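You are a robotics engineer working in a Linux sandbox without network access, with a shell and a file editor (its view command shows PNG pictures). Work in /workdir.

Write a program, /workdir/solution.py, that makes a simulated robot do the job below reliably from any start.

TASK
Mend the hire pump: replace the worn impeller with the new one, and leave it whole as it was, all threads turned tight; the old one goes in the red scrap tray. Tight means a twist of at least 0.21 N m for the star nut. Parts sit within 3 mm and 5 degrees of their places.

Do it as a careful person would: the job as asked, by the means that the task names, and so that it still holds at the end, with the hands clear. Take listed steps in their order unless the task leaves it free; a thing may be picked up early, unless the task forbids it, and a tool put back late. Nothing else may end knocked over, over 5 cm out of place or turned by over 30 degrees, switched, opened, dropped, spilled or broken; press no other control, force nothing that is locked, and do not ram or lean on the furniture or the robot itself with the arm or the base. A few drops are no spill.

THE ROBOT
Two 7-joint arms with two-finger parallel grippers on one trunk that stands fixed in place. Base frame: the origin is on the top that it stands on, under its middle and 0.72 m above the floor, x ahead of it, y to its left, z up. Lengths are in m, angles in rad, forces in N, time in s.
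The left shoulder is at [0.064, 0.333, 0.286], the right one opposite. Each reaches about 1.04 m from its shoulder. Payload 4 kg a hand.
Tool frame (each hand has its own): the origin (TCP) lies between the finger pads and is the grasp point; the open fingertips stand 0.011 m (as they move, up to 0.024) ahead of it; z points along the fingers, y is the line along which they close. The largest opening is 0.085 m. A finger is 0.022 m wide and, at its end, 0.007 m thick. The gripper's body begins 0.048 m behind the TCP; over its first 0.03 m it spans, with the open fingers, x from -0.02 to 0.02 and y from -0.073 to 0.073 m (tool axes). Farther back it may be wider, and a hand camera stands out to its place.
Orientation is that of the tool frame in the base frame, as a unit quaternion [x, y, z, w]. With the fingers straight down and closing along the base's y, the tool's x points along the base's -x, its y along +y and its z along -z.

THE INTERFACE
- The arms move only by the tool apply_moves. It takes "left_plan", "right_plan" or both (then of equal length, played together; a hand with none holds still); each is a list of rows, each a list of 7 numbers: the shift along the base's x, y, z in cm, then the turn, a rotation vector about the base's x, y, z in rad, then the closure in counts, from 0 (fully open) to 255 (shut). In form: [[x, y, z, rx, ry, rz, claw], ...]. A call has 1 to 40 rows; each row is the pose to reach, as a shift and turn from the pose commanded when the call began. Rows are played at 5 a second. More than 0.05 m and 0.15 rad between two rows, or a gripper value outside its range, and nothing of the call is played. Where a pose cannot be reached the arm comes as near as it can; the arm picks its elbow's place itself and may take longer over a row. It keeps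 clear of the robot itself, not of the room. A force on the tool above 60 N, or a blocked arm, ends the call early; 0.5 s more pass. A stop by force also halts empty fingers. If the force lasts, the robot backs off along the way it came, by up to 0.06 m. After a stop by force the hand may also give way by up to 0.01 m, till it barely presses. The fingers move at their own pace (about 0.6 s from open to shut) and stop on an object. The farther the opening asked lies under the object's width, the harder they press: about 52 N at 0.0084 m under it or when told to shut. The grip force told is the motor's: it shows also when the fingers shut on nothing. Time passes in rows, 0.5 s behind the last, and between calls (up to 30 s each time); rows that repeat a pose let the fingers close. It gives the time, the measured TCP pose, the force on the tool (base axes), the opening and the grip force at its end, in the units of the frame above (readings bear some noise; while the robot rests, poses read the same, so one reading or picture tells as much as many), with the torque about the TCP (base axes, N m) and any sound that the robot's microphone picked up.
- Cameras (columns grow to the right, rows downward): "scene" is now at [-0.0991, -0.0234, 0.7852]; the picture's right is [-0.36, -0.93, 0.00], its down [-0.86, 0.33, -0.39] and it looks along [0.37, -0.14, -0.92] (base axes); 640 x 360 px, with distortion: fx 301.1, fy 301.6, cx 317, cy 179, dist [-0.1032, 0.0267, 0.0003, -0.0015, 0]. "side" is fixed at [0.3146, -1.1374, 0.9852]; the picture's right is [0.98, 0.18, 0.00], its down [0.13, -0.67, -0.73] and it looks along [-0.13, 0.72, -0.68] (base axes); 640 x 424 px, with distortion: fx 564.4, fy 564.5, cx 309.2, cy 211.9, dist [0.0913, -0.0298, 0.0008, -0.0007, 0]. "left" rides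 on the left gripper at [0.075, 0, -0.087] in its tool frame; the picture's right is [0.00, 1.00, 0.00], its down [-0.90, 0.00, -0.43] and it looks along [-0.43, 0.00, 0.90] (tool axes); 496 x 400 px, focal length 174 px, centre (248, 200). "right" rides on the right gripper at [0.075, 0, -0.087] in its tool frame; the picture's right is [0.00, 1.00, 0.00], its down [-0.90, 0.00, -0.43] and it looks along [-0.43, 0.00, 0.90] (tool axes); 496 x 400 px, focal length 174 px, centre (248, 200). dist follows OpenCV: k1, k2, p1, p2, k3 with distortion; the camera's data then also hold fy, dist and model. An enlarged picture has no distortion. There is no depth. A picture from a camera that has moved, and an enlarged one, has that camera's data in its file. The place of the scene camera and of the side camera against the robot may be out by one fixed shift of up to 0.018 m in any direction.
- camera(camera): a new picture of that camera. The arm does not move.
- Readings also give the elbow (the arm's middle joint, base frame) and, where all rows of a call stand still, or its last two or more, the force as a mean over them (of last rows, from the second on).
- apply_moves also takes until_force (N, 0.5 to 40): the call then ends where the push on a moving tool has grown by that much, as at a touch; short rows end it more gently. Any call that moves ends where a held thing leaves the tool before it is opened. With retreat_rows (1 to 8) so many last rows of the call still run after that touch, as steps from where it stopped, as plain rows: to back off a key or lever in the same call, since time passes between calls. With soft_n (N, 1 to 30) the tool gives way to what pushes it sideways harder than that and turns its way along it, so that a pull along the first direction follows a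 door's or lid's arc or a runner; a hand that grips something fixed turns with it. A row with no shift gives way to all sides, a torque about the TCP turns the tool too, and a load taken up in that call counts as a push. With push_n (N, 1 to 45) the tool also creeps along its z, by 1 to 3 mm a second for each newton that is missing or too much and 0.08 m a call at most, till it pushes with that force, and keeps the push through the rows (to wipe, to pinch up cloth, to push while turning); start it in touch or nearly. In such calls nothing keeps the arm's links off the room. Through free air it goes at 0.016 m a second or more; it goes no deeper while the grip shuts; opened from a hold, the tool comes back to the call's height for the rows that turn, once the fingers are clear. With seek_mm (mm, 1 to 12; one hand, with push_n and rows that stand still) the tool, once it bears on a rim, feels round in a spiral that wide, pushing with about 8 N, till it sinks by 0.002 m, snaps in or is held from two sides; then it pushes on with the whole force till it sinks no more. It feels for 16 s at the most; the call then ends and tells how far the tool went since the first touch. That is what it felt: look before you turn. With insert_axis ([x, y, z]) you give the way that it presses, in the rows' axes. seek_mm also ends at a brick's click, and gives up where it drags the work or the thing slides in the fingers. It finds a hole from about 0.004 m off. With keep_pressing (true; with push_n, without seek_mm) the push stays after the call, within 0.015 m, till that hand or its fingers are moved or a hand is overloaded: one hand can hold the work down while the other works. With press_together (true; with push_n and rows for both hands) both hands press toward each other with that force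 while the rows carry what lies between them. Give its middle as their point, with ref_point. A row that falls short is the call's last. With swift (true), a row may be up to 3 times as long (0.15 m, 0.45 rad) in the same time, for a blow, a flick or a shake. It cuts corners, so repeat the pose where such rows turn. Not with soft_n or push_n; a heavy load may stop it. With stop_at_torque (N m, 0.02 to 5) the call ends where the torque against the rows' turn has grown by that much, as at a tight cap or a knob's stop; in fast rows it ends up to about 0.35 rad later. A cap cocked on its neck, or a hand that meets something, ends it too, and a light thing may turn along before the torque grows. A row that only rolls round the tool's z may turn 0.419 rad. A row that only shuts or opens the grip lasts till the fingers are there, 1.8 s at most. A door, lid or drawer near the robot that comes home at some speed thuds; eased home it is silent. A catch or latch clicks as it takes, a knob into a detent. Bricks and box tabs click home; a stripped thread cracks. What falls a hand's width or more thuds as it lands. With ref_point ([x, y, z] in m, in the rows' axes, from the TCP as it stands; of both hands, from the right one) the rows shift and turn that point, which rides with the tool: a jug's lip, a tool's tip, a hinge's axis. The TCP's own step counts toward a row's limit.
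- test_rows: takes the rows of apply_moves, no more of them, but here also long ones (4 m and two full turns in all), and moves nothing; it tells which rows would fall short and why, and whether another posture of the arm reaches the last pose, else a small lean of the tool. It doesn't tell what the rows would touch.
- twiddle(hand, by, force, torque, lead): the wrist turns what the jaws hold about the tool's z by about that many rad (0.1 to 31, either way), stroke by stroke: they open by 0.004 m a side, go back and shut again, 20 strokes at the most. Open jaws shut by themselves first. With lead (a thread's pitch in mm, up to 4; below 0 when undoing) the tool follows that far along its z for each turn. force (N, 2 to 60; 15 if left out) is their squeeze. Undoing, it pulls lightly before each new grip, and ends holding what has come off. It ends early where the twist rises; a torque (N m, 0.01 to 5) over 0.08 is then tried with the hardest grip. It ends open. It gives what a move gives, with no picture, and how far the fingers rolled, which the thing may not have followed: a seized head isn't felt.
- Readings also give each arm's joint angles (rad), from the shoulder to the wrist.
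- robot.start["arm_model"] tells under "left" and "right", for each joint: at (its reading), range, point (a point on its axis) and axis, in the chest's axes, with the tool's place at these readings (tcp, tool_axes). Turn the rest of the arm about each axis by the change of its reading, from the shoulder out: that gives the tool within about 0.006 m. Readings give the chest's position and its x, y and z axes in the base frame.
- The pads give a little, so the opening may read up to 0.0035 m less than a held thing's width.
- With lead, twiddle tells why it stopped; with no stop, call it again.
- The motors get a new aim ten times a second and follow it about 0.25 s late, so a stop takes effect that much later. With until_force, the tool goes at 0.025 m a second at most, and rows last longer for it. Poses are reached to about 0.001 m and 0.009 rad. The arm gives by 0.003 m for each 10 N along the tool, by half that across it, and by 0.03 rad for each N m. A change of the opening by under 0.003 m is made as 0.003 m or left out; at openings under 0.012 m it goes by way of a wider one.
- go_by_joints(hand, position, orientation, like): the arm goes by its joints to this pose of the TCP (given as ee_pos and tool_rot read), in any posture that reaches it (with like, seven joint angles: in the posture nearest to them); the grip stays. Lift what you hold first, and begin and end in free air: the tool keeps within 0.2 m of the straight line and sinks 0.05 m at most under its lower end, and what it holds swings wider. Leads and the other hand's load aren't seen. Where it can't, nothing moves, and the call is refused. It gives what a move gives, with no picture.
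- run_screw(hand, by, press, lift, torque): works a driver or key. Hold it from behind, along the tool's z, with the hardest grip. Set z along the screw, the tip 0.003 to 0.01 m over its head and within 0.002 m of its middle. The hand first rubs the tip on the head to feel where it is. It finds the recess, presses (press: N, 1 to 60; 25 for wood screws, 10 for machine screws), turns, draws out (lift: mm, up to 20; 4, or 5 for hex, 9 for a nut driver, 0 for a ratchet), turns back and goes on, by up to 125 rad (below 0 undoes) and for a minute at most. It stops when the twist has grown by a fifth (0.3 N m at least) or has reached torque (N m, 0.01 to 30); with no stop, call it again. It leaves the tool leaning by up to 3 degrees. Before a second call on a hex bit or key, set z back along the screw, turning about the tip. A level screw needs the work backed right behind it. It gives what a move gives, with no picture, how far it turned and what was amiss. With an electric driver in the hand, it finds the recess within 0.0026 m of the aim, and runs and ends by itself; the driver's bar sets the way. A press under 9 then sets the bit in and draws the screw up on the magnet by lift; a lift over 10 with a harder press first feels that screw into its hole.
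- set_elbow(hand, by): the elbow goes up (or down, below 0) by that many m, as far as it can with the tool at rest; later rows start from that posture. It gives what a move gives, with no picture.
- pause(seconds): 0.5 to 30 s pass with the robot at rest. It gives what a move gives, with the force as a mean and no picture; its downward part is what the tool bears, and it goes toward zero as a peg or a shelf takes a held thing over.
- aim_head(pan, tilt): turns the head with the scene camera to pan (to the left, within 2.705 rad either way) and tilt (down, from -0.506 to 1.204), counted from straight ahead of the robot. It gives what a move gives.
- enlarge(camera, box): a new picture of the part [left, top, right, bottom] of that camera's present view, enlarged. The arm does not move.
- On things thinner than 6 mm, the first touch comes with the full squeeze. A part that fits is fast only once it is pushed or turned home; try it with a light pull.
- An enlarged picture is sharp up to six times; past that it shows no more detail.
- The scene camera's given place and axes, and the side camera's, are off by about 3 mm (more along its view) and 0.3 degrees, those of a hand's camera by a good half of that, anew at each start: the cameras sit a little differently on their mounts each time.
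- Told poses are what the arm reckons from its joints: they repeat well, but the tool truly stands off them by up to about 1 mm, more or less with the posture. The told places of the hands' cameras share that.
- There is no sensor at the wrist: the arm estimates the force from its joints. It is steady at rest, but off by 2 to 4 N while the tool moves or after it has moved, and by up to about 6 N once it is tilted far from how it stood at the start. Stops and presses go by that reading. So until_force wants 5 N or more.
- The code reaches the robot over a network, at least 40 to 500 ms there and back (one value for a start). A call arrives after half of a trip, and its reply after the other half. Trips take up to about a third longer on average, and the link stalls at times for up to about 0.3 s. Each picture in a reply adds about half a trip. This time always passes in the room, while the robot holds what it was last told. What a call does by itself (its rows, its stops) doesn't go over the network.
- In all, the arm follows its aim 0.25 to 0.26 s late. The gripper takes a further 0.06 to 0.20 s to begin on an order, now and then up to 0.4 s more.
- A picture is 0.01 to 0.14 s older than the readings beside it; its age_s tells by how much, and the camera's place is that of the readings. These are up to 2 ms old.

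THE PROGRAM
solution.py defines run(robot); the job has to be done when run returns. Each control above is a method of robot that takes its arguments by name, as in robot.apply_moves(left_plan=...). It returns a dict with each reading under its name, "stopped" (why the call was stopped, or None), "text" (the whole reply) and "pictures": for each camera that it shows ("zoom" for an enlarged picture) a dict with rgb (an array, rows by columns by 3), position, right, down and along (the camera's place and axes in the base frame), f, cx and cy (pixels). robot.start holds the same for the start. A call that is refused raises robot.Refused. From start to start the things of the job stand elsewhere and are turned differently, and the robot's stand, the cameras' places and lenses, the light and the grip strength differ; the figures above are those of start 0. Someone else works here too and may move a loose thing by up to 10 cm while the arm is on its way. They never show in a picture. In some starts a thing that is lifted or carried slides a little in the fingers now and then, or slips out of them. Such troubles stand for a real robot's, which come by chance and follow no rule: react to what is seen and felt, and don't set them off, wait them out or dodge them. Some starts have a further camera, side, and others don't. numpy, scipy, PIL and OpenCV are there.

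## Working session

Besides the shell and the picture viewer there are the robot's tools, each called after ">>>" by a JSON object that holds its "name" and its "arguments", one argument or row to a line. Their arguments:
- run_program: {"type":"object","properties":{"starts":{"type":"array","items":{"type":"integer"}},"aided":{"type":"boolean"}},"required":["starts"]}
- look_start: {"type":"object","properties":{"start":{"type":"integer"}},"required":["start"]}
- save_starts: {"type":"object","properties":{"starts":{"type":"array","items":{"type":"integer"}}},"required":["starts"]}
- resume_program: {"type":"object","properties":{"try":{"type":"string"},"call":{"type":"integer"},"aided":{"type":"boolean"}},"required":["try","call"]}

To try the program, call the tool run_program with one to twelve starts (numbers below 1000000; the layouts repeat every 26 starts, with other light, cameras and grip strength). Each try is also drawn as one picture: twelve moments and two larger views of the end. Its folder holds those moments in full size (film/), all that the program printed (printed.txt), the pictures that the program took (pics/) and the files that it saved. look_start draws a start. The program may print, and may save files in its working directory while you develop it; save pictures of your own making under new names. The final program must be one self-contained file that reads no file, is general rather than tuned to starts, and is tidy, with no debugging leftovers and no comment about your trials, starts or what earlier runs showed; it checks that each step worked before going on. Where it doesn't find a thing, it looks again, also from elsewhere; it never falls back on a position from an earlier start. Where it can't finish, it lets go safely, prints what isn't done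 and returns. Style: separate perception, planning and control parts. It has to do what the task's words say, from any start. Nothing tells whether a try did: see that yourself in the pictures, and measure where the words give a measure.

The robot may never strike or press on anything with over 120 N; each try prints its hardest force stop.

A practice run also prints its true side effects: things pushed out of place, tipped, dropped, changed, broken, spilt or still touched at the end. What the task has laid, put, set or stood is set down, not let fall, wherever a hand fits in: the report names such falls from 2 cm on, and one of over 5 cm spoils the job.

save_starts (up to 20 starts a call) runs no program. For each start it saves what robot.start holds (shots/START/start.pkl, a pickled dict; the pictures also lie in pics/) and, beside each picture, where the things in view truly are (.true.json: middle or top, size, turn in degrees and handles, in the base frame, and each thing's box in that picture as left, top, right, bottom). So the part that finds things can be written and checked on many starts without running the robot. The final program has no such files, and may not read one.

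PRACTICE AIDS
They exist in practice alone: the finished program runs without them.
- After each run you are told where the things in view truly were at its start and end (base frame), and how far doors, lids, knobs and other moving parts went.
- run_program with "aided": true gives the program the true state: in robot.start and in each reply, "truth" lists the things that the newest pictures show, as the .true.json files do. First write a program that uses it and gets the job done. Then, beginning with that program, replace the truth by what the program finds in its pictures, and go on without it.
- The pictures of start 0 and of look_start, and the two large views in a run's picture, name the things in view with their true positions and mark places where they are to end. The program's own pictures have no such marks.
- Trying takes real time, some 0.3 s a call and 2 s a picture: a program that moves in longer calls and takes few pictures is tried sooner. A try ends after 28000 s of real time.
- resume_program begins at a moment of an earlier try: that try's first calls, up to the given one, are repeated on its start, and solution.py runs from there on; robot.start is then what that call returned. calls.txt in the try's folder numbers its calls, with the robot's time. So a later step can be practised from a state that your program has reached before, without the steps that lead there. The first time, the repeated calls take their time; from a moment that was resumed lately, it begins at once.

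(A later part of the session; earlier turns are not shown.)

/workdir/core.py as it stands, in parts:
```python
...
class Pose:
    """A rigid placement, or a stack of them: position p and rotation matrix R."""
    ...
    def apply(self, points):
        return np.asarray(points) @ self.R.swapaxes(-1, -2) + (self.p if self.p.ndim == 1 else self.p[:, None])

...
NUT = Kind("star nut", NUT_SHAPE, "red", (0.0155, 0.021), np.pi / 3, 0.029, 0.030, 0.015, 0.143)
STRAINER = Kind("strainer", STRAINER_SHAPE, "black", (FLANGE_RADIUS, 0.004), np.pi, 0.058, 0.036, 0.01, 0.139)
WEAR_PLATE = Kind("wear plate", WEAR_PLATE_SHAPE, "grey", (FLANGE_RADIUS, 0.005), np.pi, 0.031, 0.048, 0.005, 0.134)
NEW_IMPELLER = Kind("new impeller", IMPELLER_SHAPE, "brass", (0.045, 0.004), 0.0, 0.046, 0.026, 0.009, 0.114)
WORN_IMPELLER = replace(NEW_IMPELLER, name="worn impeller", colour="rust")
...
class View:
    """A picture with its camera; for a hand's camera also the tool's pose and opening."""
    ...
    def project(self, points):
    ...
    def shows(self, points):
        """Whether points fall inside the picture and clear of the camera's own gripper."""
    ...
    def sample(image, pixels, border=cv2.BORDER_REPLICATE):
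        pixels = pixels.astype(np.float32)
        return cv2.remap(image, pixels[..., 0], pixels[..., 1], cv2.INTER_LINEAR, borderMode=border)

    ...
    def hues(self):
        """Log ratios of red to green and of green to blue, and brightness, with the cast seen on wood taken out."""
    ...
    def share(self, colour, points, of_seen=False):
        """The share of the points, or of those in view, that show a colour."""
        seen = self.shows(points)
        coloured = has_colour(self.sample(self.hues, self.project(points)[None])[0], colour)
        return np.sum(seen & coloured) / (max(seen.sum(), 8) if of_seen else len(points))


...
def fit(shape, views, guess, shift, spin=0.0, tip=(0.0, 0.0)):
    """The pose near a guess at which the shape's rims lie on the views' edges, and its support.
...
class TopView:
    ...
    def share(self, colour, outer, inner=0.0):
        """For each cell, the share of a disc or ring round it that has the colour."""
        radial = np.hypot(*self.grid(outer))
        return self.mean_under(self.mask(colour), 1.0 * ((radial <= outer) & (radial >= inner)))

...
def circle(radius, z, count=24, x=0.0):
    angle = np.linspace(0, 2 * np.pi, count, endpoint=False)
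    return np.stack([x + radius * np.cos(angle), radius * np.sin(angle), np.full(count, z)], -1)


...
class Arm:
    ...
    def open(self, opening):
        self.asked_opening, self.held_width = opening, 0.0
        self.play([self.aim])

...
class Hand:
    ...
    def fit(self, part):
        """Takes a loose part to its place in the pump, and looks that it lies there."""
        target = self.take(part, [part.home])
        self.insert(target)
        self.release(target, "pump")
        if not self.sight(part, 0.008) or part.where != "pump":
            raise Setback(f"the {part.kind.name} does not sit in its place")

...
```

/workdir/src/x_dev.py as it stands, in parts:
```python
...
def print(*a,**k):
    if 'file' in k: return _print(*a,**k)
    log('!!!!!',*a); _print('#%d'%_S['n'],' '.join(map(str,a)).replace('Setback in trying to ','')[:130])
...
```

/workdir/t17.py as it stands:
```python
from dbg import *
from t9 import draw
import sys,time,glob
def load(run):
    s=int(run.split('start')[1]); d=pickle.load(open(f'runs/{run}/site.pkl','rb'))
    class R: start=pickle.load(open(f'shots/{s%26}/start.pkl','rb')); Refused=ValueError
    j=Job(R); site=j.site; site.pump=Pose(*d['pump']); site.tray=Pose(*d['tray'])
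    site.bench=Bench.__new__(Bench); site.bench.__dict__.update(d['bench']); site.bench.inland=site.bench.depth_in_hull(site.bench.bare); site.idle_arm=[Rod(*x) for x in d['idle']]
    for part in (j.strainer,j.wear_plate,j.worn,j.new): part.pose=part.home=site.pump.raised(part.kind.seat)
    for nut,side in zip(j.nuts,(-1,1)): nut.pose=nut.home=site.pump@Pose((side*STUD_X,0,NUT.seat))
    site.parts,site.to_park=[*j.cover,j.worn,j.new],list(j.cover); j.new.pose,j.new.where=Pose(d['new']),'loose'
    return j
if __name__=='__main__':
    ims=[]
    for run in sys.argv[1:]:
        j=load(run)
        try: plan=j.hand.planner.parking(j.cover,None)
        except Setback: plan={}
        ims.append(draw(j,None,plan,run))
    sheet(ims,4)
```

View /tmp/m.jpg

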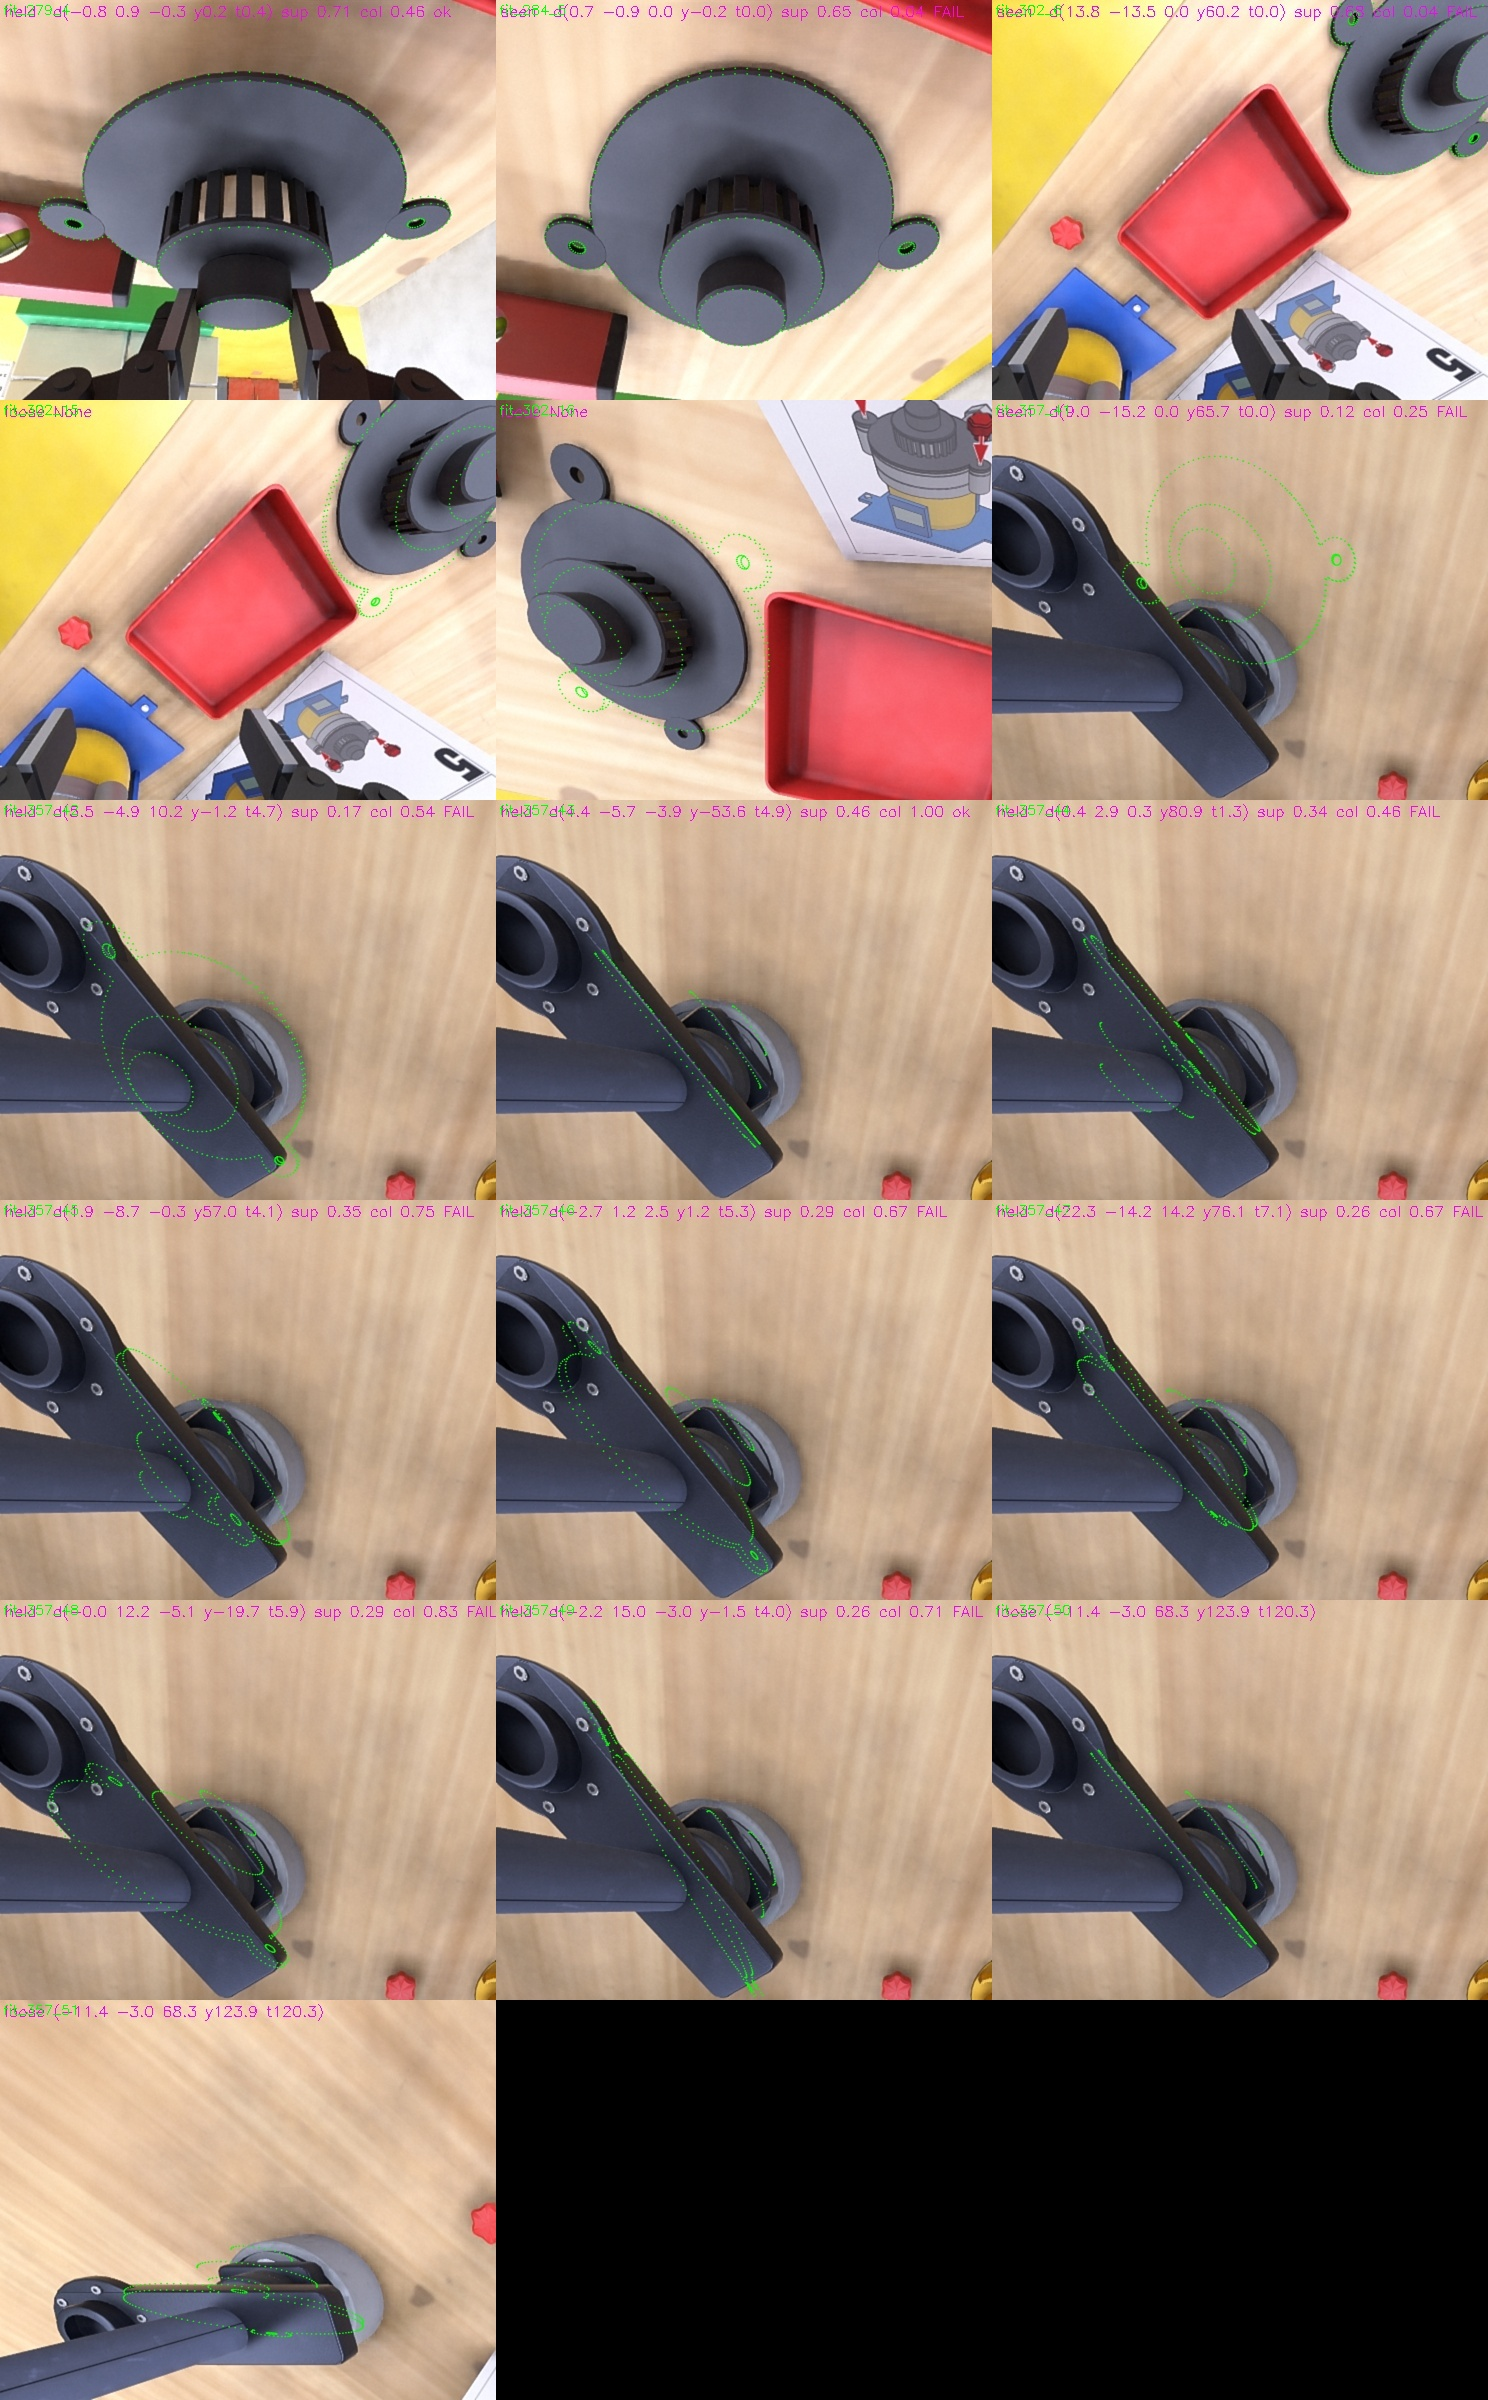

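```bash
cd /workdir && cat dry.py; cat devlib.py | head -60; sed -n 420,520p src/b_perception.py
```

```text
"""offline dry run of the planning with a teleporting arm"""
import sys,time,glob,os
os.environ['OMP_NUM_THREADS']=os.environ['OPENBLAS_NUM_THREADS']='1'
from t17 import *
import builtins
A=core.Arm; H=core.Hand
A.tool=property(lambda s:s.__dict__.get('_t') or Pose(s.reading('ee_pos'),Rotation.from_quat(s.reading('tool_rot')).as_matrix()))
A.opening=property(lambda s:s.held_width or s.asked_opening)
A.turned_over=False
A.can_reach=lambda s,p:True
def play(s,poses,**k): poses=list(poses); s._t=s.aim=poses[-1]; s.dist=getattr(s,'dist',0)+len(poses)
A.play=play
def probe(s,z,f,stride=0):
    s._t=s.aim=Pose((*s.aim.p[:2],z+(0.006 if f in(6,8) and stride==0 else 0)),s.aim.R); return False
A.probe=probe
def grip(s,w): s.asked_opening=0; s.held_width=w
A.grip=grip; A.look=lambda s,p=None:None
def links(s):
    sh=s.reach.shoulder; w=s.reach.wrist(s.tool); return [Rod(sh,sh+(0,0,.42),.055),Rod(sh+(0,0,.42),w,.055),Rod(w,s.tool.p,.09)]
A.links=property(links)
core.is_gone=lambda *a:False; core.measure_held=lambda *a:None; core.find_tray=lambda v,p,r:p
def sight(s,p,sh=0): s.site.note(p,p.pose); return True
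H.sight=sight; H.nip=lambda *a:True; H.comes_off=lambda s:s.part.where=='pump' and s.part in s.site.to_park
_rd=A.reading
A.reading=lambda s,w:[0,0,60] if w=='force' else _rd(s,w)
def prep(run):
    j=load(run); j.rig.sounds='snap'; b=j.site.bench
    ex=np.min([k.gap(b.points) for k in pump_blocks(j.site.pump)],0)<0.02
    if True:
        b.taken[ex]=False; b.clearance=(ndimage.distance_transform_edt(~b.taken)-0.5)*b.CELL; b.heights=ndimage.maximum_filter((b.taken*np.arange(b.taken.shape[2])*.01).max(-1),11)
    r=j.helper.arm.reach; j.helper.arm._t=j.helper.arm.aim=tool_pose(r.perch(-1.35),-1.35)
    j.hand.arm._t=j.hand.arm.aim=j.hand.planner.viewpoint(j.site.pump.p+0.3*UP); return j
def whole(run):
    j=prep(run); out=[]; t0=time.time(); core.print=lambda *a:out.append(' '.join(a)[21:]); j.ATTEMPTS=3
    for name,step in j.steps()[2:]:
        if not j.attempt(name,step): out.append('FAILED '+name); break
    return run,round(time.time()-t0),j.worker.arm.dist,getattr(j.helper.arm,'dist',0),out
def sites():
    R={}
    for f in sorted(glob.glob('runs/0*/site.pkl')): R[int(f.split('start')[1].split('/')[0])%26]=f.split('/')[1]
    return [R[k] for k in sorted(R)]
if __name__=='__main__':
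    from multiprocessing import Pool
    for r in Pool(os.cpu_count()).imap(whole,sys.argv[1:] or sites()): print(*r)
import numpy as np, cv2, time, pickle
from scipy.spatial.transform import Rotation as Rot
np.set_printoptions(precision=4,suppress=True,linewidth=160)
def down(psi): return Rot.from_euler('z',psi).as_matrix()@np.diag([-1.,1,-1])
def rz(a): return Rot.from_euler('z',a).as_matrix()
def cw(w): return int(round(255*(1-w/0.0853)))
D=np.radians
def truth(r,*names):
    for t in r.get('truth',[]):
        if not names or t['name'] in names: print('   T',t['name'],t.get('centre',t.get('top')),t['size'],'yaw',t['yaw'],'tilt',t.get('tilt'),t.get('foot_top_z'))
def tget(r,name,near=None):
    L=[t for t in r.get('truth',[]) if t['name']==name]
    if near is not None: L.sort(key=lambda t:np.linalg.norm(np.array(t['centre'][:2])-near[:2]))
    return L[0]
class Dev:
    def __init__(s,robot):
        s.r=robot; s.st=robot.start; s.dt=0
        if 'left_ee_pos' not in s.st: s.st=robot.pause(seconds=0.5)
        s.claw={h:(cw(s.st[h+'_width']) if s.st[h+'_gripper_force']<5 else min(255,cw(s.st[h+'_width']-0.01))) for h in('left','right')}
        s.cmd={h:s.pose(h) for h in('left','right')}; s.n=0
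    def call(s,name,**k):
        t=time.time(); r=getattr(s.r,name)(**k); s.n+=1
        if 'left_ee_pos' in r: s.st=r
        s.dt=time.time()-t
        return r
    def pose(s,h): return np.array(s.st[h+'_ee_pos']),Rot.from_quat(s.st[h+'_tool_rot']).as_matrix()
    def show(s,h,tag=''):
        p,R=s.pose(h); st=s.st; pc,Rc=s.cmd[h]
        extra=[l for l in st['text'].split('\n') if not l.startswith(('left_','right_','chest','head','clock','left joints','right joints'))]
        f=lambda a,n:'['+' '.join('%.*f'%(n,x) for x in a)+']'
        print('#%d'%s.n,tag,'t%.1f'%st['clock'],f(p*1000,1),'yaw%.1f'%np.degrees(np.arctan2(-R[0,1],R[1,1])),'e',f((p-pc)*1000,1),f(Rot.from_matrix(R@Rc.T).as_rotvec()*1000,0),'F',f(st[h+'_force'],1),'M',f(st[h+'_moment'],2),'w%.1f'%(st[h+'_width']*1000),'%.0f'%st[h+'_gripper_force'],'q',f(st[h+'_joint angles'],2),(st['stopped'] or '')[:90],[e for e in extra if e!=st['stopped']] or '','r%.0f'%s.dt)
    def play(s,h,rows,tag='play',**k):
        r=s.call('apply_moves',**{h+'_plan':[[float(x) for x in q[:6]]+[int(q[6])] for q in rows]},**k); s.claw[h]=rows[-1][6]
        p,R=s.cmd[h]; s.cmd[h]=(p+np.array(rows[-1][:3])/100,Rot.from_rotvec(rows[-1][3:6]).as_matrix()@R)
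        if tag: s.show(h,tag)
        if r['stopped'] or 'push_n' in k or 'soft_n' in k: s.cmd[h]=(s.pose(h)[0],s.cmd[h][1] if 'stop_at_torque' not in k else s.pose(h)[1])
        elif np.linalg.norm(r[h+'_force'])<6:
            p,R=s.pose(h); pc,Rc=s.cmd[h]
            s.cmd[h]=(p if np.linalg.norm(p-pc)>0.003 else pc, R if Rot.from_matrix(R@Rc.T).magnitude()>0.015 else Rc)
        return r
    def go(s,h,p1,R1=None,step=0.04,claw=None,tag='go',dwell=0,**k):
        p0,R0=s.cmd[h]
        if R1 is None: R1=R0
        d=np.array(p1)-p0; rv=Rot.from_matrix(R1@R0.T).as_rotvec()
        n=int(max(1,np.ceil(np.linalg.norm(d)/step),np.ceil(np.linalg.norm(rv)/0.14)))
        c=s.claw[h] if claw is None else claw
        rows=[[*d*100*i/n,*rv*i/n,c] for i in range(1,n+1)]
        return s.play(h,rows+[rows[-1]]*dwell,tag,**k)
    def rel(s,h,d,step=0.04,tag='rel',**k):
        return s.go(h,s.cmd[h][0]+np.array(d),None,step,tag=tag,**k)
    def roll(s,h,a,per=0.4,dz=0,tag='roll',**k):
        n=int(np.ceil(abs(a)/per))
        return s.play(h,[[0,0,100*dz*i/n,0,0,a*i/n,s.claw[h]] for i in range(1,n+1)],tag,**k)
    def grip(s,h,w,tag='grip'):
        return s.play(h,[[0,0,0,0,0,0,cw(w)]],tag)
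    def cam(s,cam): return s.call('camera',camera=cam)
    def zoom(s,cam,box):
        return s.call('enlarge',camera=cam,box=[int(b) for b in box])['pictures']['zoom']
BASE={'left':np.array([0.06,0.33]),'right':np.array([0.06,-0.33])}
def neutral(h,p):
    """The poses of the parts of a kind that stand upright on the bench, within reach of a place."""
    radius, height = kind.disc
    cell = np.clip(view.pixel_size(near), reach / 200, radius / 5)
    top = TopView(view, near, reach + 1.6 * radius, height, cell)
    score = top.share(kind.colour, 0.85 * radius) * (0.3 + top.ring_score(radius))
    score *= np.minimum(top.share("wood", 1.5 * radius + 0.02, 1.5 * radius) / 0.4, 1)
    found = [measure(kind, [view], Pose.level(x, y, 0), (2 * cell + 0.002, 2 * cell + 0.002, 0), np.pi)
             for x, y, _ in top.peaks(score, 0.15, 4)]
    return [pose for pose in found if pose is not None]


class Bench:
    """Where the bench top is bare, and which space over it may be taken by things unknown."""
    CELL, LOW, HIGH = 0.01, np.array([-0.6, -0.9, 0.0]), np.array([0.9, 0.9, 0.28])

    def __init__(self, views, known, pump):
        axes = [np.arange(low, high + 1e-6, self.CELL) for low, high in zip(self.LOW, self.HIGH)]
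        points = np.stack(np.meshgrid(*axes, indexing="ij"), -1)
        self.points = points[:, :, 0]
        bare, hollow = np.zeros(points.shape[:2], bool), np.zeros(points.shape[:3], bool)
        for view in views:
            pixels = view.project(points)
            wood = cv2.morphologyEx(view.mask("wood"), cv2.MORPH_OPEN, np.ones((3, 3)))
            background = cv2.erode(cv2.morphologyEx(wood + view.mask("floor"), cv2.MORPH_CLOSE, np.ones((2, 2))), np.ones((5, 5)))
            bare |= view.sample(wood, pixels[:, :, 0], cv2.BORDER_CONSTANT) > 0.5
            hollow |= view.sample(background, pixels.reshape(len(pixels), -1, 2), cv2.BORDER_CONSTANT).reshape(hollow.shape) > 0.5
        explained = np.min([block.gap(self.points) for block in known], 0) < 0.02
        self.bare = self.top_round(pump, bare | explained)
        self.room = (ndimage.distance_transform_edt(self.bare) - ndimage.distance_transform_edt(~self.bare) - 0.5) * self.CELL
        self.inland = self.depth_in_hull(self.bare)
        self.taken = self.grow(hollow, explained)
        self.clearance = (ndimage.distance_transform_edt(~self.taken) - 0.5) * self.CELL
        self.heights = ndimage.maximum_filter((self.taken * axes[2]).max(-1), 11)

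    def top_round(self, pump, bare):
        """The connected bare area round the pump, with knots and stains filled in."""
        holes, _ = ndimage.label(~bare)
        bare = bare | (np.bincount(holes.ravel()) <= 9)[holes]
        areas, _ = ndimage.label(ndimage.binary_opening(bare, iterations=2))
        return areas == areas[tuple(np.rint((pump.p - self.LOW)[:2] / self.CELL).astype(int))]

    def depth_in_hull(self, area):
        """How far each cell lies inside the convex hull of an area."""
        hull = cv2.fillConvexPoly(np.zeros(area.shape, np.uint8), cv2.convexHull(np.argwhere(area)[:, ::-1].astype(np.int32)), 1)
        return ndimage.distance_transform_edt(hull) * self.CELL

    def grow(self, hollow, explained):
        """Space that no view looked through and that rises, upright or leaning, from a covered patch of the top."""
        covered = (self.inland > 2.1 * self.CELL) & ~explained & ~(self.bare & hollow[:, :, 0])
        taken = np.zeros(hollow.shape, bool)
        layer = ndimage.binary_opening(covered, np.ones((2, 2))) & ~ndimage.binary_erosion(self.bare, iterations=2)
        for level in range(hollow.shape[2]):
            taken[:, :, level] = layer = layer & ~hollow[:, :, level] & ~explained
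            if level % 3:
                layer = ndimage.binary_dilation(layer, np.ones((3, 3)) if level % 3 == 1 else None)
        return taken

    def lookup(self, grid, points):
        index = np.moveaxis((points - self.LOW)[..., :grid.ndim], -1, 0) / self.CELL
        return ndimage.map_coordinates(grid, index, order=1, mode="nearest")

    def room_at(self, points):
        """How far the top is bare round each point; below zero, how far off the bare top it is."""
        return self.lookup(self.room, points)

    def brink(self, points):
        """From 0 to 1, how close each point is to the bench's edge."""
        return np.clip(1 - self.lookup(self.inland, points) / 0.2, 0, 1)

    def hurdle(self, start, points):
        """The greatest height of the unknown things between a place and each of the points."""
        return self.lookup(self.heights, np.linspace(start, points, 20)).max(0)

    def distance(self, points):
        """How far each point is from space that may be taken."""
        return np.hypot(np.maximum(self.lookup(self.clearance, points), 0), np.maximum(points[..., 2] - self.HIGH[2], 0))


MOUNT_SPREAD = np.array([0.0015, 0.0015, 0.002, 0.0008, 0.0008, 0.0008])


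def calibrate(views, rough):
    """From close views all round the whole pump: its pose and the camera's correction.

    Returns None if the views do not bear the pump out.
    """
    places = [fit(PUMP_LID, [view], rough, (0.025, 0.025, 0.005))[0].p for view in views]
    system = [np.hstack([np.eye(3)[:, :2], -view.told.R]) for view in views] + [0.2 * np.eye(5)[2:]]
    solution = np.linalg.lstsq(np.vstack(system), np.concatenate(places + [np.zeros(3)]), rcond=None)[0]
    for view in views:
        view.correct(np.array([*solution[2:], 0, 0, 0]))
    pump = Pose.level(solution[0], solution[1], 0, rough.yaw)
    pump, correction, support = refine(PUMP_LID, views, pump, pump, (0.01, 0.01, 0, 0, 0, 0), MOUNT_SPREAD)
    nuts, supports = zip(*(fit(NUT_SHAPE, views, pump @ Pose((x, 0, 0.143)), (0.008, 0.008, 0), np.pi / 6)
                           for x in (-STUD_X, STUD_X)))
    span = nuts[1].p - nuts[0].p
    if min(support, *supports) < 0.3 or abs(np.linalg.norm(span) - 2 * STUD_X) > 0.002:
        return None
    return Pose.level(*pump.p, np.arctan2(span[1], span[0])), correction
```

```bash
cd /workdir && sed -n 130,294p src/a_geometry.py
```

```text
                yield points, tangents, points + 0.0002 * (side * outward + face * UP)

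    def covers(self, points):
        """Whether points lie within the solid's plan."""
        x, y = points[..., 0] - self.x, points[..., 1]
        radial = np.hypot(x, y)
        return (radial >= self.bore) & (radial < self.radius + (self.lobe and self.lobe * np.cos(6 * np.arctan2(y, x))))

    def touches(self, points):
        return self.covers(points) & (points[:, 2] > self.foot - 0.0005) & (points[:, 2] < self.top + 0.0005)

    def blocks(self, points, rays):
        """Whether the solid lies on each stretch from a point along its ray."""
        rise = np.where(np.abs(rays[:, 2]) < 1e-9, 1e-9, rays[:, 2])
        near, far = np.sort(np.clip((np.array([[self.foot], [self.top]]) - points[:, 2]) / rise, 0, 1), 0)
        nearest = -((points - (self.x, 0, 0)) * rays)[:, :2].sum(1) / np.maximum((rays[:, :2] ** 2).sum(1), 1e-12)
        stations = np.vstack([np.linspace(near, far, 7 if self.lobe else 3), np.clip(nearest, near, far)])
        return (far > near) & self.covers(points + stations[..., None] * rays).any(0)


class Shape:
    """A part as a union of solids, with the rims that show as edges in a picture.

    With a colour, given as weights of red, green and blue, only its outline in that colour counts.
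    """

    def __init__(self, *solids, colour=None):
        self.solids, self.colour = solids, colour
        rims = []
        for solid in solids:
            for points, tangents, probes in solid.rim_points():
                bare = sum(other.touches(probes) * (other is not solid) for other in solids) == 0
                rims.append((points[bare], tangents[bare], probes[bare]))
        self.points, self.tangents, self.probes = (np.concatenate(column) for column in zip(*rims))
        self.radius = max(abs(solid.x) + solid.radius + solid.lobe for solid in solids)
        self.height = max(solid.top for solid in solids)

    def visible_from(self, eye):
        ways = (1,) if self.colour is None else (1, -1)
        return ~np.any([solid.blocks(self.probes, way * (eye - self.probes)) for solid in self.solids for way in ways], 0)


class BoxOutline:
    """A box that narrows toward its foot. Only its outline in a colour counts; it can stand in for a Shape."""

    def __init__(self, half, height, taper, colour):
        self.radius, self.height, self.colour = np.hypot(*half), height, colour
        rims = []
        for quarter, (z, inset, face) in product(range(4), ((0.0, taper, 1), (height, 0.0, -1))):
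            outward, along, _ = turn(quarter * np.pi / 2 * UP).T
            middle, facing = (half[quarter % 2] - inset) * outward + z * UP, face * (height * outward - taper * UP)
            rims += [(middle + share * half[1 - quarter % 2] * along, along, facing) for share in np.linspace(-0.8, 0.8, 30)]
        self.points, self.tangents, self.facing = map(np.array, zip(*rims))

    def visible_from(self, eye):
        return ((eye - self.points) * self.facing).sum(-1) > 0


def lifted(solids, by):
    return [replace(solid, foot=solid.foot + by, top=solid.top + by) for solid in solids]


# The pump's parts. Each frame has its origin under the part's middle and its x axis through the ears.
STUD_X, STUD_TOP, HOUSING_TOP = 0.078, 0.158, 0.134
FLANGE_RADIUS = 0.0678


def flange(thickness, bore=0.0):
    ears = [Solid(0.014, 0, thickness, x, bore=0.0035) for x in (-STUD_X, STUD_X)]
    return [Solid(FLANGE_RADIUS, 0, thickness, bore=bore)] + ears


BASKET = [Solid(0.035, 0.004, 0.030, rims="top"), Solid(0.018, 0.030, 0.048, rims="top")]
STRAINER_SHAPE = Shape(*flange(0.004), *BASKET)
PUMP_LID = Shape(*lifted([Solid(FLANGE_RADIUS, 0, 0.004), *BASKET], 0.139))
WEAR_PLATE_SHAPE = Shape(*flange(0.005, bore=0.017), Solid(0.024, 0.005, 0.023, bore=0.017, rims="top"))
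IMPELLER_SHAPE = Shape(Solid(0.045, 0, 0.004), Solid(0.013, 0.004, 0.036, rims="top"))
REDNESS = (0.7, -0.7, 0.0)
NUT_SHAPE = Shape(Solid(0.008, 0, 0.0113), Solid(0.0145, 0.0111, 0.0223, lobe=0.00125), Solid(0.012, 0.0223, 0.024, rims="top"),
                  colour=REDNESS)


@dataclass(frozen=True)
class Block:
    """An upright obstacle: a rectangle with these half-sides, grown by a radius, up to a height."""
    pose: Pose
    half: tuple
    radius: float
    top: float

    def gap(self, points):
        """Horizontal distance of points from it."""
        local = (points[..., :2] - self.pose.p[:2]) @ turn(self.pose.yaw * UP)[:2, :2]
        return np.linalg.norm(np.maximum(np.abs(local) - self.half, 0), axis=-1) - self.radius

    def distance(self, points):
        aside, above = self.gap(points), points[..., 2] - self.top
        return np.hypot(np.maximum(aside, 0), np.maximum(above, 0)) + np.minimum(np.maximum(aside, above), 0)


@dataclass(frozen=True)
class Rod:
    """An obstacle: the line between two points, grown by a radius."""
    start: tuple
    end: tuple
    radius: float

    def distance(self, points):
        along, offset = np.subtract(self.end, self.start), points - self.start
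        share = np.clip(offset @ along / (along @ along), 0, 1)
        return np.linalg.norm(offset - share[..., None] * along, axis=-1) - self.radius


@dataclass(frozen=True)
class Kind:
    """What is known of one sort of part."""
    name: str
    shape: Shape
    colour: str
    disc: tuple         # radius and height of its widest round face
    period: float       # the turn after which it looks the same, 0 if any
    grip_height: float  # of the TCP over its foot
    grip_width: float
    middle: float       # height of the middle of its bulk
    seat: float         # height of its foot in the pump

    @property
    def has_ears(self):
        return self.period == np.pi

    @property
    def footprint(self):
        """Circles (x, radius) that it needs on the bench, with room for the fingers."""
        return np.array([(0, max(self.disc[0], 0.035))] + [(-STUD_X, 0.014), (STUD_X, 0.014)] * self.has_ears)

    def freed(self, pose):
        """A pose raised until the part is clear of the bench or, at the pump, of the studs."""
        return pose.raised(max(STUD_TOP + 0.012 - pose.p[2], 0.012) if pose.p[2] > HOUSING_TOP / 2 else 0.035)

    def blocks(self, pose):
        return [Block(pose @ Pose((solid.x, 0, 0)), (0, 0), solid.radius, pose.p[2] + max(solid.top, 0.018))
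                for solid in self.shape.solids]


NUT = Kind("star nut", NUT_SHAPE, "red", (0.0155, 0.021), np.pi / 3, 0.029, 0.030, 0.015, 0.143)
STRAINER = Kind("strainer", STRAINER_SHAPE, "black", (FLANGE_RADIUS, 0.004), np.pi, 0.058, 0.036, 0.01, 0.139)
WEAR_PLATE = Kind("wear plate", WEAR_PLATE_SHAPE, "grey", (FLANGE_RADIUS, 0.005), np.pi, 0.031, 0.048, 0.005, 0.134)
NEW_IMPELLER = Kind("new impeller", IMPELLER_SHAPE, "brass", (0.045, 0.004), 0.0, 0.046, 0.026, 0.009, 0.114)
WORN_IMPELLER = replace(NEW_IMPELLER, name="worn impeller", colour="rust")
NUT_RESTS = [Pose(), Pose((0, 0.015, 0.015), turn((np.pi / 2, 0, 0))), Pose((0, 0, NUT_SHAPE.height), turn((np.pi, 0, 0)))]
TRAY_HALF, TRAY_FLOOR, TRAY_RIM = (0.085, 0.07), 0.004, 0.03
TRAY_OUTLINE = BoxOutline((0.084, 0.069), 0.028, 0.003, REDNESS)


def pump_blocks(pump):
    """The pump's foot, foot tabs, body, ears with their studs, and outlet; the outlet lies along its y axis."""
    return [Block(pump, (0.1, 0.085), 0, 0.015), Block(pump, (0.125, 0.012), 0, 0.02), Block(pump, (0, 0), 0.07, HOUSING_TOP),
            Block(pump, (STUD_X, 0), 0.016, STUD_TOP), Block(pump @ Pose((0, 0.09, 0)), (0.018, 0.028), 0, 0.136)]


def tray_blocks(tray):
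    """The tray's floor and walls."""
    x, y = TRAY_HALF
    walls = [((side * x, 0, 0), (0, y)) for side in (-1, 1)] + [((0, side * y, 0), (x, 0)) for side in (-1, 1)]
    return [Block(tray, TRAY_HALF, 0, TRAY_FLOOR)] + [Block(tray @ Pose(middle), half, 0.002, TRAY_RIM) for middle, half in walls]
```

```bash
cd /workdir && cat t17.py; cat > t38.py <<'EOF'
import sys,glob,pickle,os
import numpy as np, core
from core import *
def view_of(d):
    v=View.__new__(View)
    for k,x in d.items(): setattr(v,k,Pose(*x) if isinstance(x,tuple) else x)
    v.tone=cv2.GaussianBlur(np.sqrt(v.rgb.astype(np.float32)/255),(0,0),0.7); return v
K={k.name:k for k in(NUT,STRAINER,WEAR_PLATE,NEW_IMPELLER,WORN_IMPELLER)}
def one(f):
    name,d,g,a,k,tr=pickle.load(open(f,'rb')); kind=K[name]
    if kind is NUT or not np.any(g[0]): return None
    v=view_of(d); g=Pose(*g)
    pose,sup=fit(kind.shape,[v],g,a[0],min(a[1],kind.period/2) if len(a)>1 else 0)
    if sup<0.45: return None
    r,h=kind.disc; pts=np.vstack([pose.apply(circle(s*r,h)) for s in(.55,.8)]); pts=pts[v.shows(pts)]
    if len(pts)<8: return None
    H=v.sample(v.hues,v.project(pts)[None])[0]
    col=min(v.share(kind.colour,pose.apply(circle(s*r,h)),of_seen=True) for s in(.55,.8))
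    return f,name,sup,col,np.percentile(H,[25,50,75],axis=0)
if __name__=='__main__':
    from multiprocessing import Pool
    fs=sorted(glob.glob('runs/0[2-3]*/m_*.pkl')); print(len(fs))
    R=[r for r in Pool(2).map(one,fs,20) if r]
    pickle.dump(R,open('/tmp/hues.pkl','wb'))
    for n in K:
        L=[r for r in R if r[1]==n]
        if not L: continue
        M=np.array([r[4][1] for r in L]); print(n,len(L),'median hue range',np.percentile(M,[0,2,50,98,100],axis=0).T.round(2).tolist(),'sup',np.percentile([r[2] for r in L],[0,5,50]).round(2))
        for r in sorted(L,key=lambda r:r[3])[:6]: print('   ',r[0][5:],'sup %.2f col %.2f'%r[2:4],r[4].T.round(2).tolist())
EOF
OMP_NUM_THREADS=1 timeout 560 python3 t38.py
```

```text
from dbg import *
from t9 import draw
import sys,time,glob
def load(run):
    s=int(run.split('start')[1]); d=pickle.load(open(f'runs/{run}/site.pkl','rb'))
    class R: start=pickle.load(open(f'shots/{s%26}/start.pkl','rb')); Refused=ValueError
    j=Job(R); site=j.site; site.pump=Pose(*d['pump']); site.tray=Pose(*d['tray'])
    site.bench=Bench.__new__(Bench); site.bench.__dict__.update(d['bench']); site.bench.inland=site.bench.depth_in_hull(site.bench.bare); site.idle_arm=[Rod(*x) for x in d['idle']]
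    for part in (j.strainer,j.wear_plate,j.worn,j.new): part.pose=part.home=site.pump.raised(part.kind.seat)
    for nut,side in zip(j.nuts,(-1,1)): nut.pose=nut.home=site.pump@Pose((side*STUD_X,0,NUT.seat))
    site.parts,site.to_park=[*j.cover,j.worn,j.new],list(j.cover); j.new.pose,j.new.where=Pose(d['new']),'loose'
    return j
if __name__=='__main__':
    ims=[]
    for run in sys.argv[1:]:
        j=load(run)
        try: plan=j.hand.planner.parking(j.cover,None)
        except Setback: plan={}
        ims.append(draw(j,None,plan,run))
    sheet(ims,4)
2188
strainer 167 median hue range [[-0.01, -0.0, 0.0, 0.01, 0.01], [-0.06, -0.06, -0.04, -0.03, -0.02], [0.43, 0.44, 0.52, 0.61, 0.69]] sup [0.53 0.56 0.65]
    039_start2019/m_284.pkl sup 0.65 col 0.04 [[0.01, 0.01, 0.02], [-0.03, -0.03, -0.02], [0.62, 0.69, 0.71]]
    024_start15/m_416.pkl sup 0.76 col 0.62 [[0.0, 0.0, 0.01], [-0.04, -0.03, -0.03], [0.6, 0.62, 0.66]]
    024_start15/m_297.pkl sup 0.77 col 0.67 [[0.0, 0.0, 0.01], [-0.04, -0.03, -0.03], [0.59, 0.62, 0.66]]
    021_start10/m_346.pkl sup 0.67 col 0.79 [[0.0, 0.01, 0.01], [-0.03, -0.03, -0.03], [0.57, 0.61, 0.64]]
    022_start15/m_275.pkl sup 0.74 col 0.92 [[-0.0, 0.0, 0.0], [-0.04, -0.03, -0.03], [0.59, 0.61, 0.64]]
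    024_start25/m_359.pkl sup 0.65 col 0.92 [[-0.01, -0.0, 0.0], [-0.04, -0.04, -0.03], [0.57, 0.6, 0.64]]
wear plate 167 median hue range [[-0.02, -0.01, -0.01, 0.0, 0.0], [-0.06, -0.05, -0.03, -0.02, -0.02], [0.64, 0.69, 0.83, 0.97, 0.99]] sup [0.46 0.53 0.6 ]
    021_start0/m_242.pkl sup 0.61 col 1.00 [[-0.01, -0.01, -0.0], [-0.04, -0.04, -0.03], [0.64, 0.69, 0.73]]
    021_start0/m_308.pkl sup 0.61 col 1.00 [[-0.01, -0.0, -0.0], [-0.05, -0.04, -0.03], [0.64, 0.69, 0.74]]
    021_start0/m_321.pkl sup 0.57 col 1.00 [[-0.01, -0.0, -0.0], [-0.05, -0.05, -0.04], [0.69, 0.71, 0.73]]
    021_start1/m_243.pkl sup 0.60 col 1.00 [[-0.01, -0.0, -0.0], [-0.04, -0.03, -0.03], [0.78, 0.82, 0.84]]
    021_start1/m_310.pkl sup 0.59 col 1.00 [[-0.0, -0.0, -0.0], [-0.04, -0.03, -0.03], [0.79, 0.82, 0.84]]
    021_start1/m_325.pkl sup 0.56 col 1.00 [[-0.0, -0.0, -0.0], [-0.04, -0.04, -0.03], [0.77, 0.8, 0.82]]
new impeller 255 median hue range [[0.03, 0.09, 0.16, 0.2, 0.21], [0.27, 0.43, 0.57, 0.69, 0.72], [0.69, 0.72, 0.83, 0.99, 1.0]] sup [0.45 0.55 0.7 ]
    024_start8/m_297.pkl sup 0.47 col 0.67 [[0.01, 0.04, 0.15], [0.1, 0.27, 0.58], [0.85, 0.88, 1.0]]
    029_start13/m_366.pkl sup 0.70 col 0.67 [[0.01, 0.12, 0.16], [0.23, 0.49, 0.58], [0.81, 0.92, 0.96]]
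    030_start13/m_314.pkl sup 0.80 col 0.67 [[0.03, 0.12, 0.18], [0.27, 0.48, 0.63], [0.81, 0.93, 0.96]]
    036_start521/m_353.pkl sup 0.70 col 0.67 [[0.02, 0.11, 0.15], [0.27, 0.47, 0.61], [0.82, 0.93, 0.93]]
    022_start1/m_593.pkl sup 0.58 col 0.79 [[0.14, 0.18, 0.26], [0.48, 0.66, 1.37], [0.76, 0.82, 0.91]]
    030_start11/m_309.pkl sup 0.68 col 0.79 [[0.06, 0.1, 0.22], [0.35, 0.43, 0.79], [0.76, 0.93, 0.95]]
worn impeller 66 median hue range [[0.1, 0.1, 0.11, 0.13, 0.13], [0.04, 0.05, 0.06, 0.11, 0.12], [0.55, 0.56, 0.61, 0.67, 0.68]] sup [0.59 0.66 0.75]
    030_start21/m_281.pkl sup 0.77 col 0.92 [[0.09, 0.11, 0.13], [0.05, 0.06, 0.07], [0.62, 0.66, 0.72]]
    036_start397/m_282.pkl sup 0.75 col 0.92 [[0.07, 0.1, 0.11], [0.11, 0.12, 0.13], [0.64, 0.67, 0.73]]
    039_start2021/m_347.pkl sup 0.76 col 0.92 [[0.09, 0.11, 0.13], [0.07, 0.08, 0.09], [0.63, 0.68, 0.73]]
    021_start0/m_261.pkl sup 0.78 col 0.94 [[0.1, 0.11, 0.13], [0.04, 0.05, 0.06], [0.54, 0.6, 0.66]]
    022_start1/m_291.pkl sup 0.80 col 0.94 [[0.09, 0.1, 0.12], [0.05, 0.06, 0.07], [0.6, 0.65, 0.71]]
    024_start8/m_284.pkl sup 0.75 col 0.96 [[0.09, 0.11, 0.13], [0.11, 0.12, 0.13], [0.63, 0.67, 0.72]]
```

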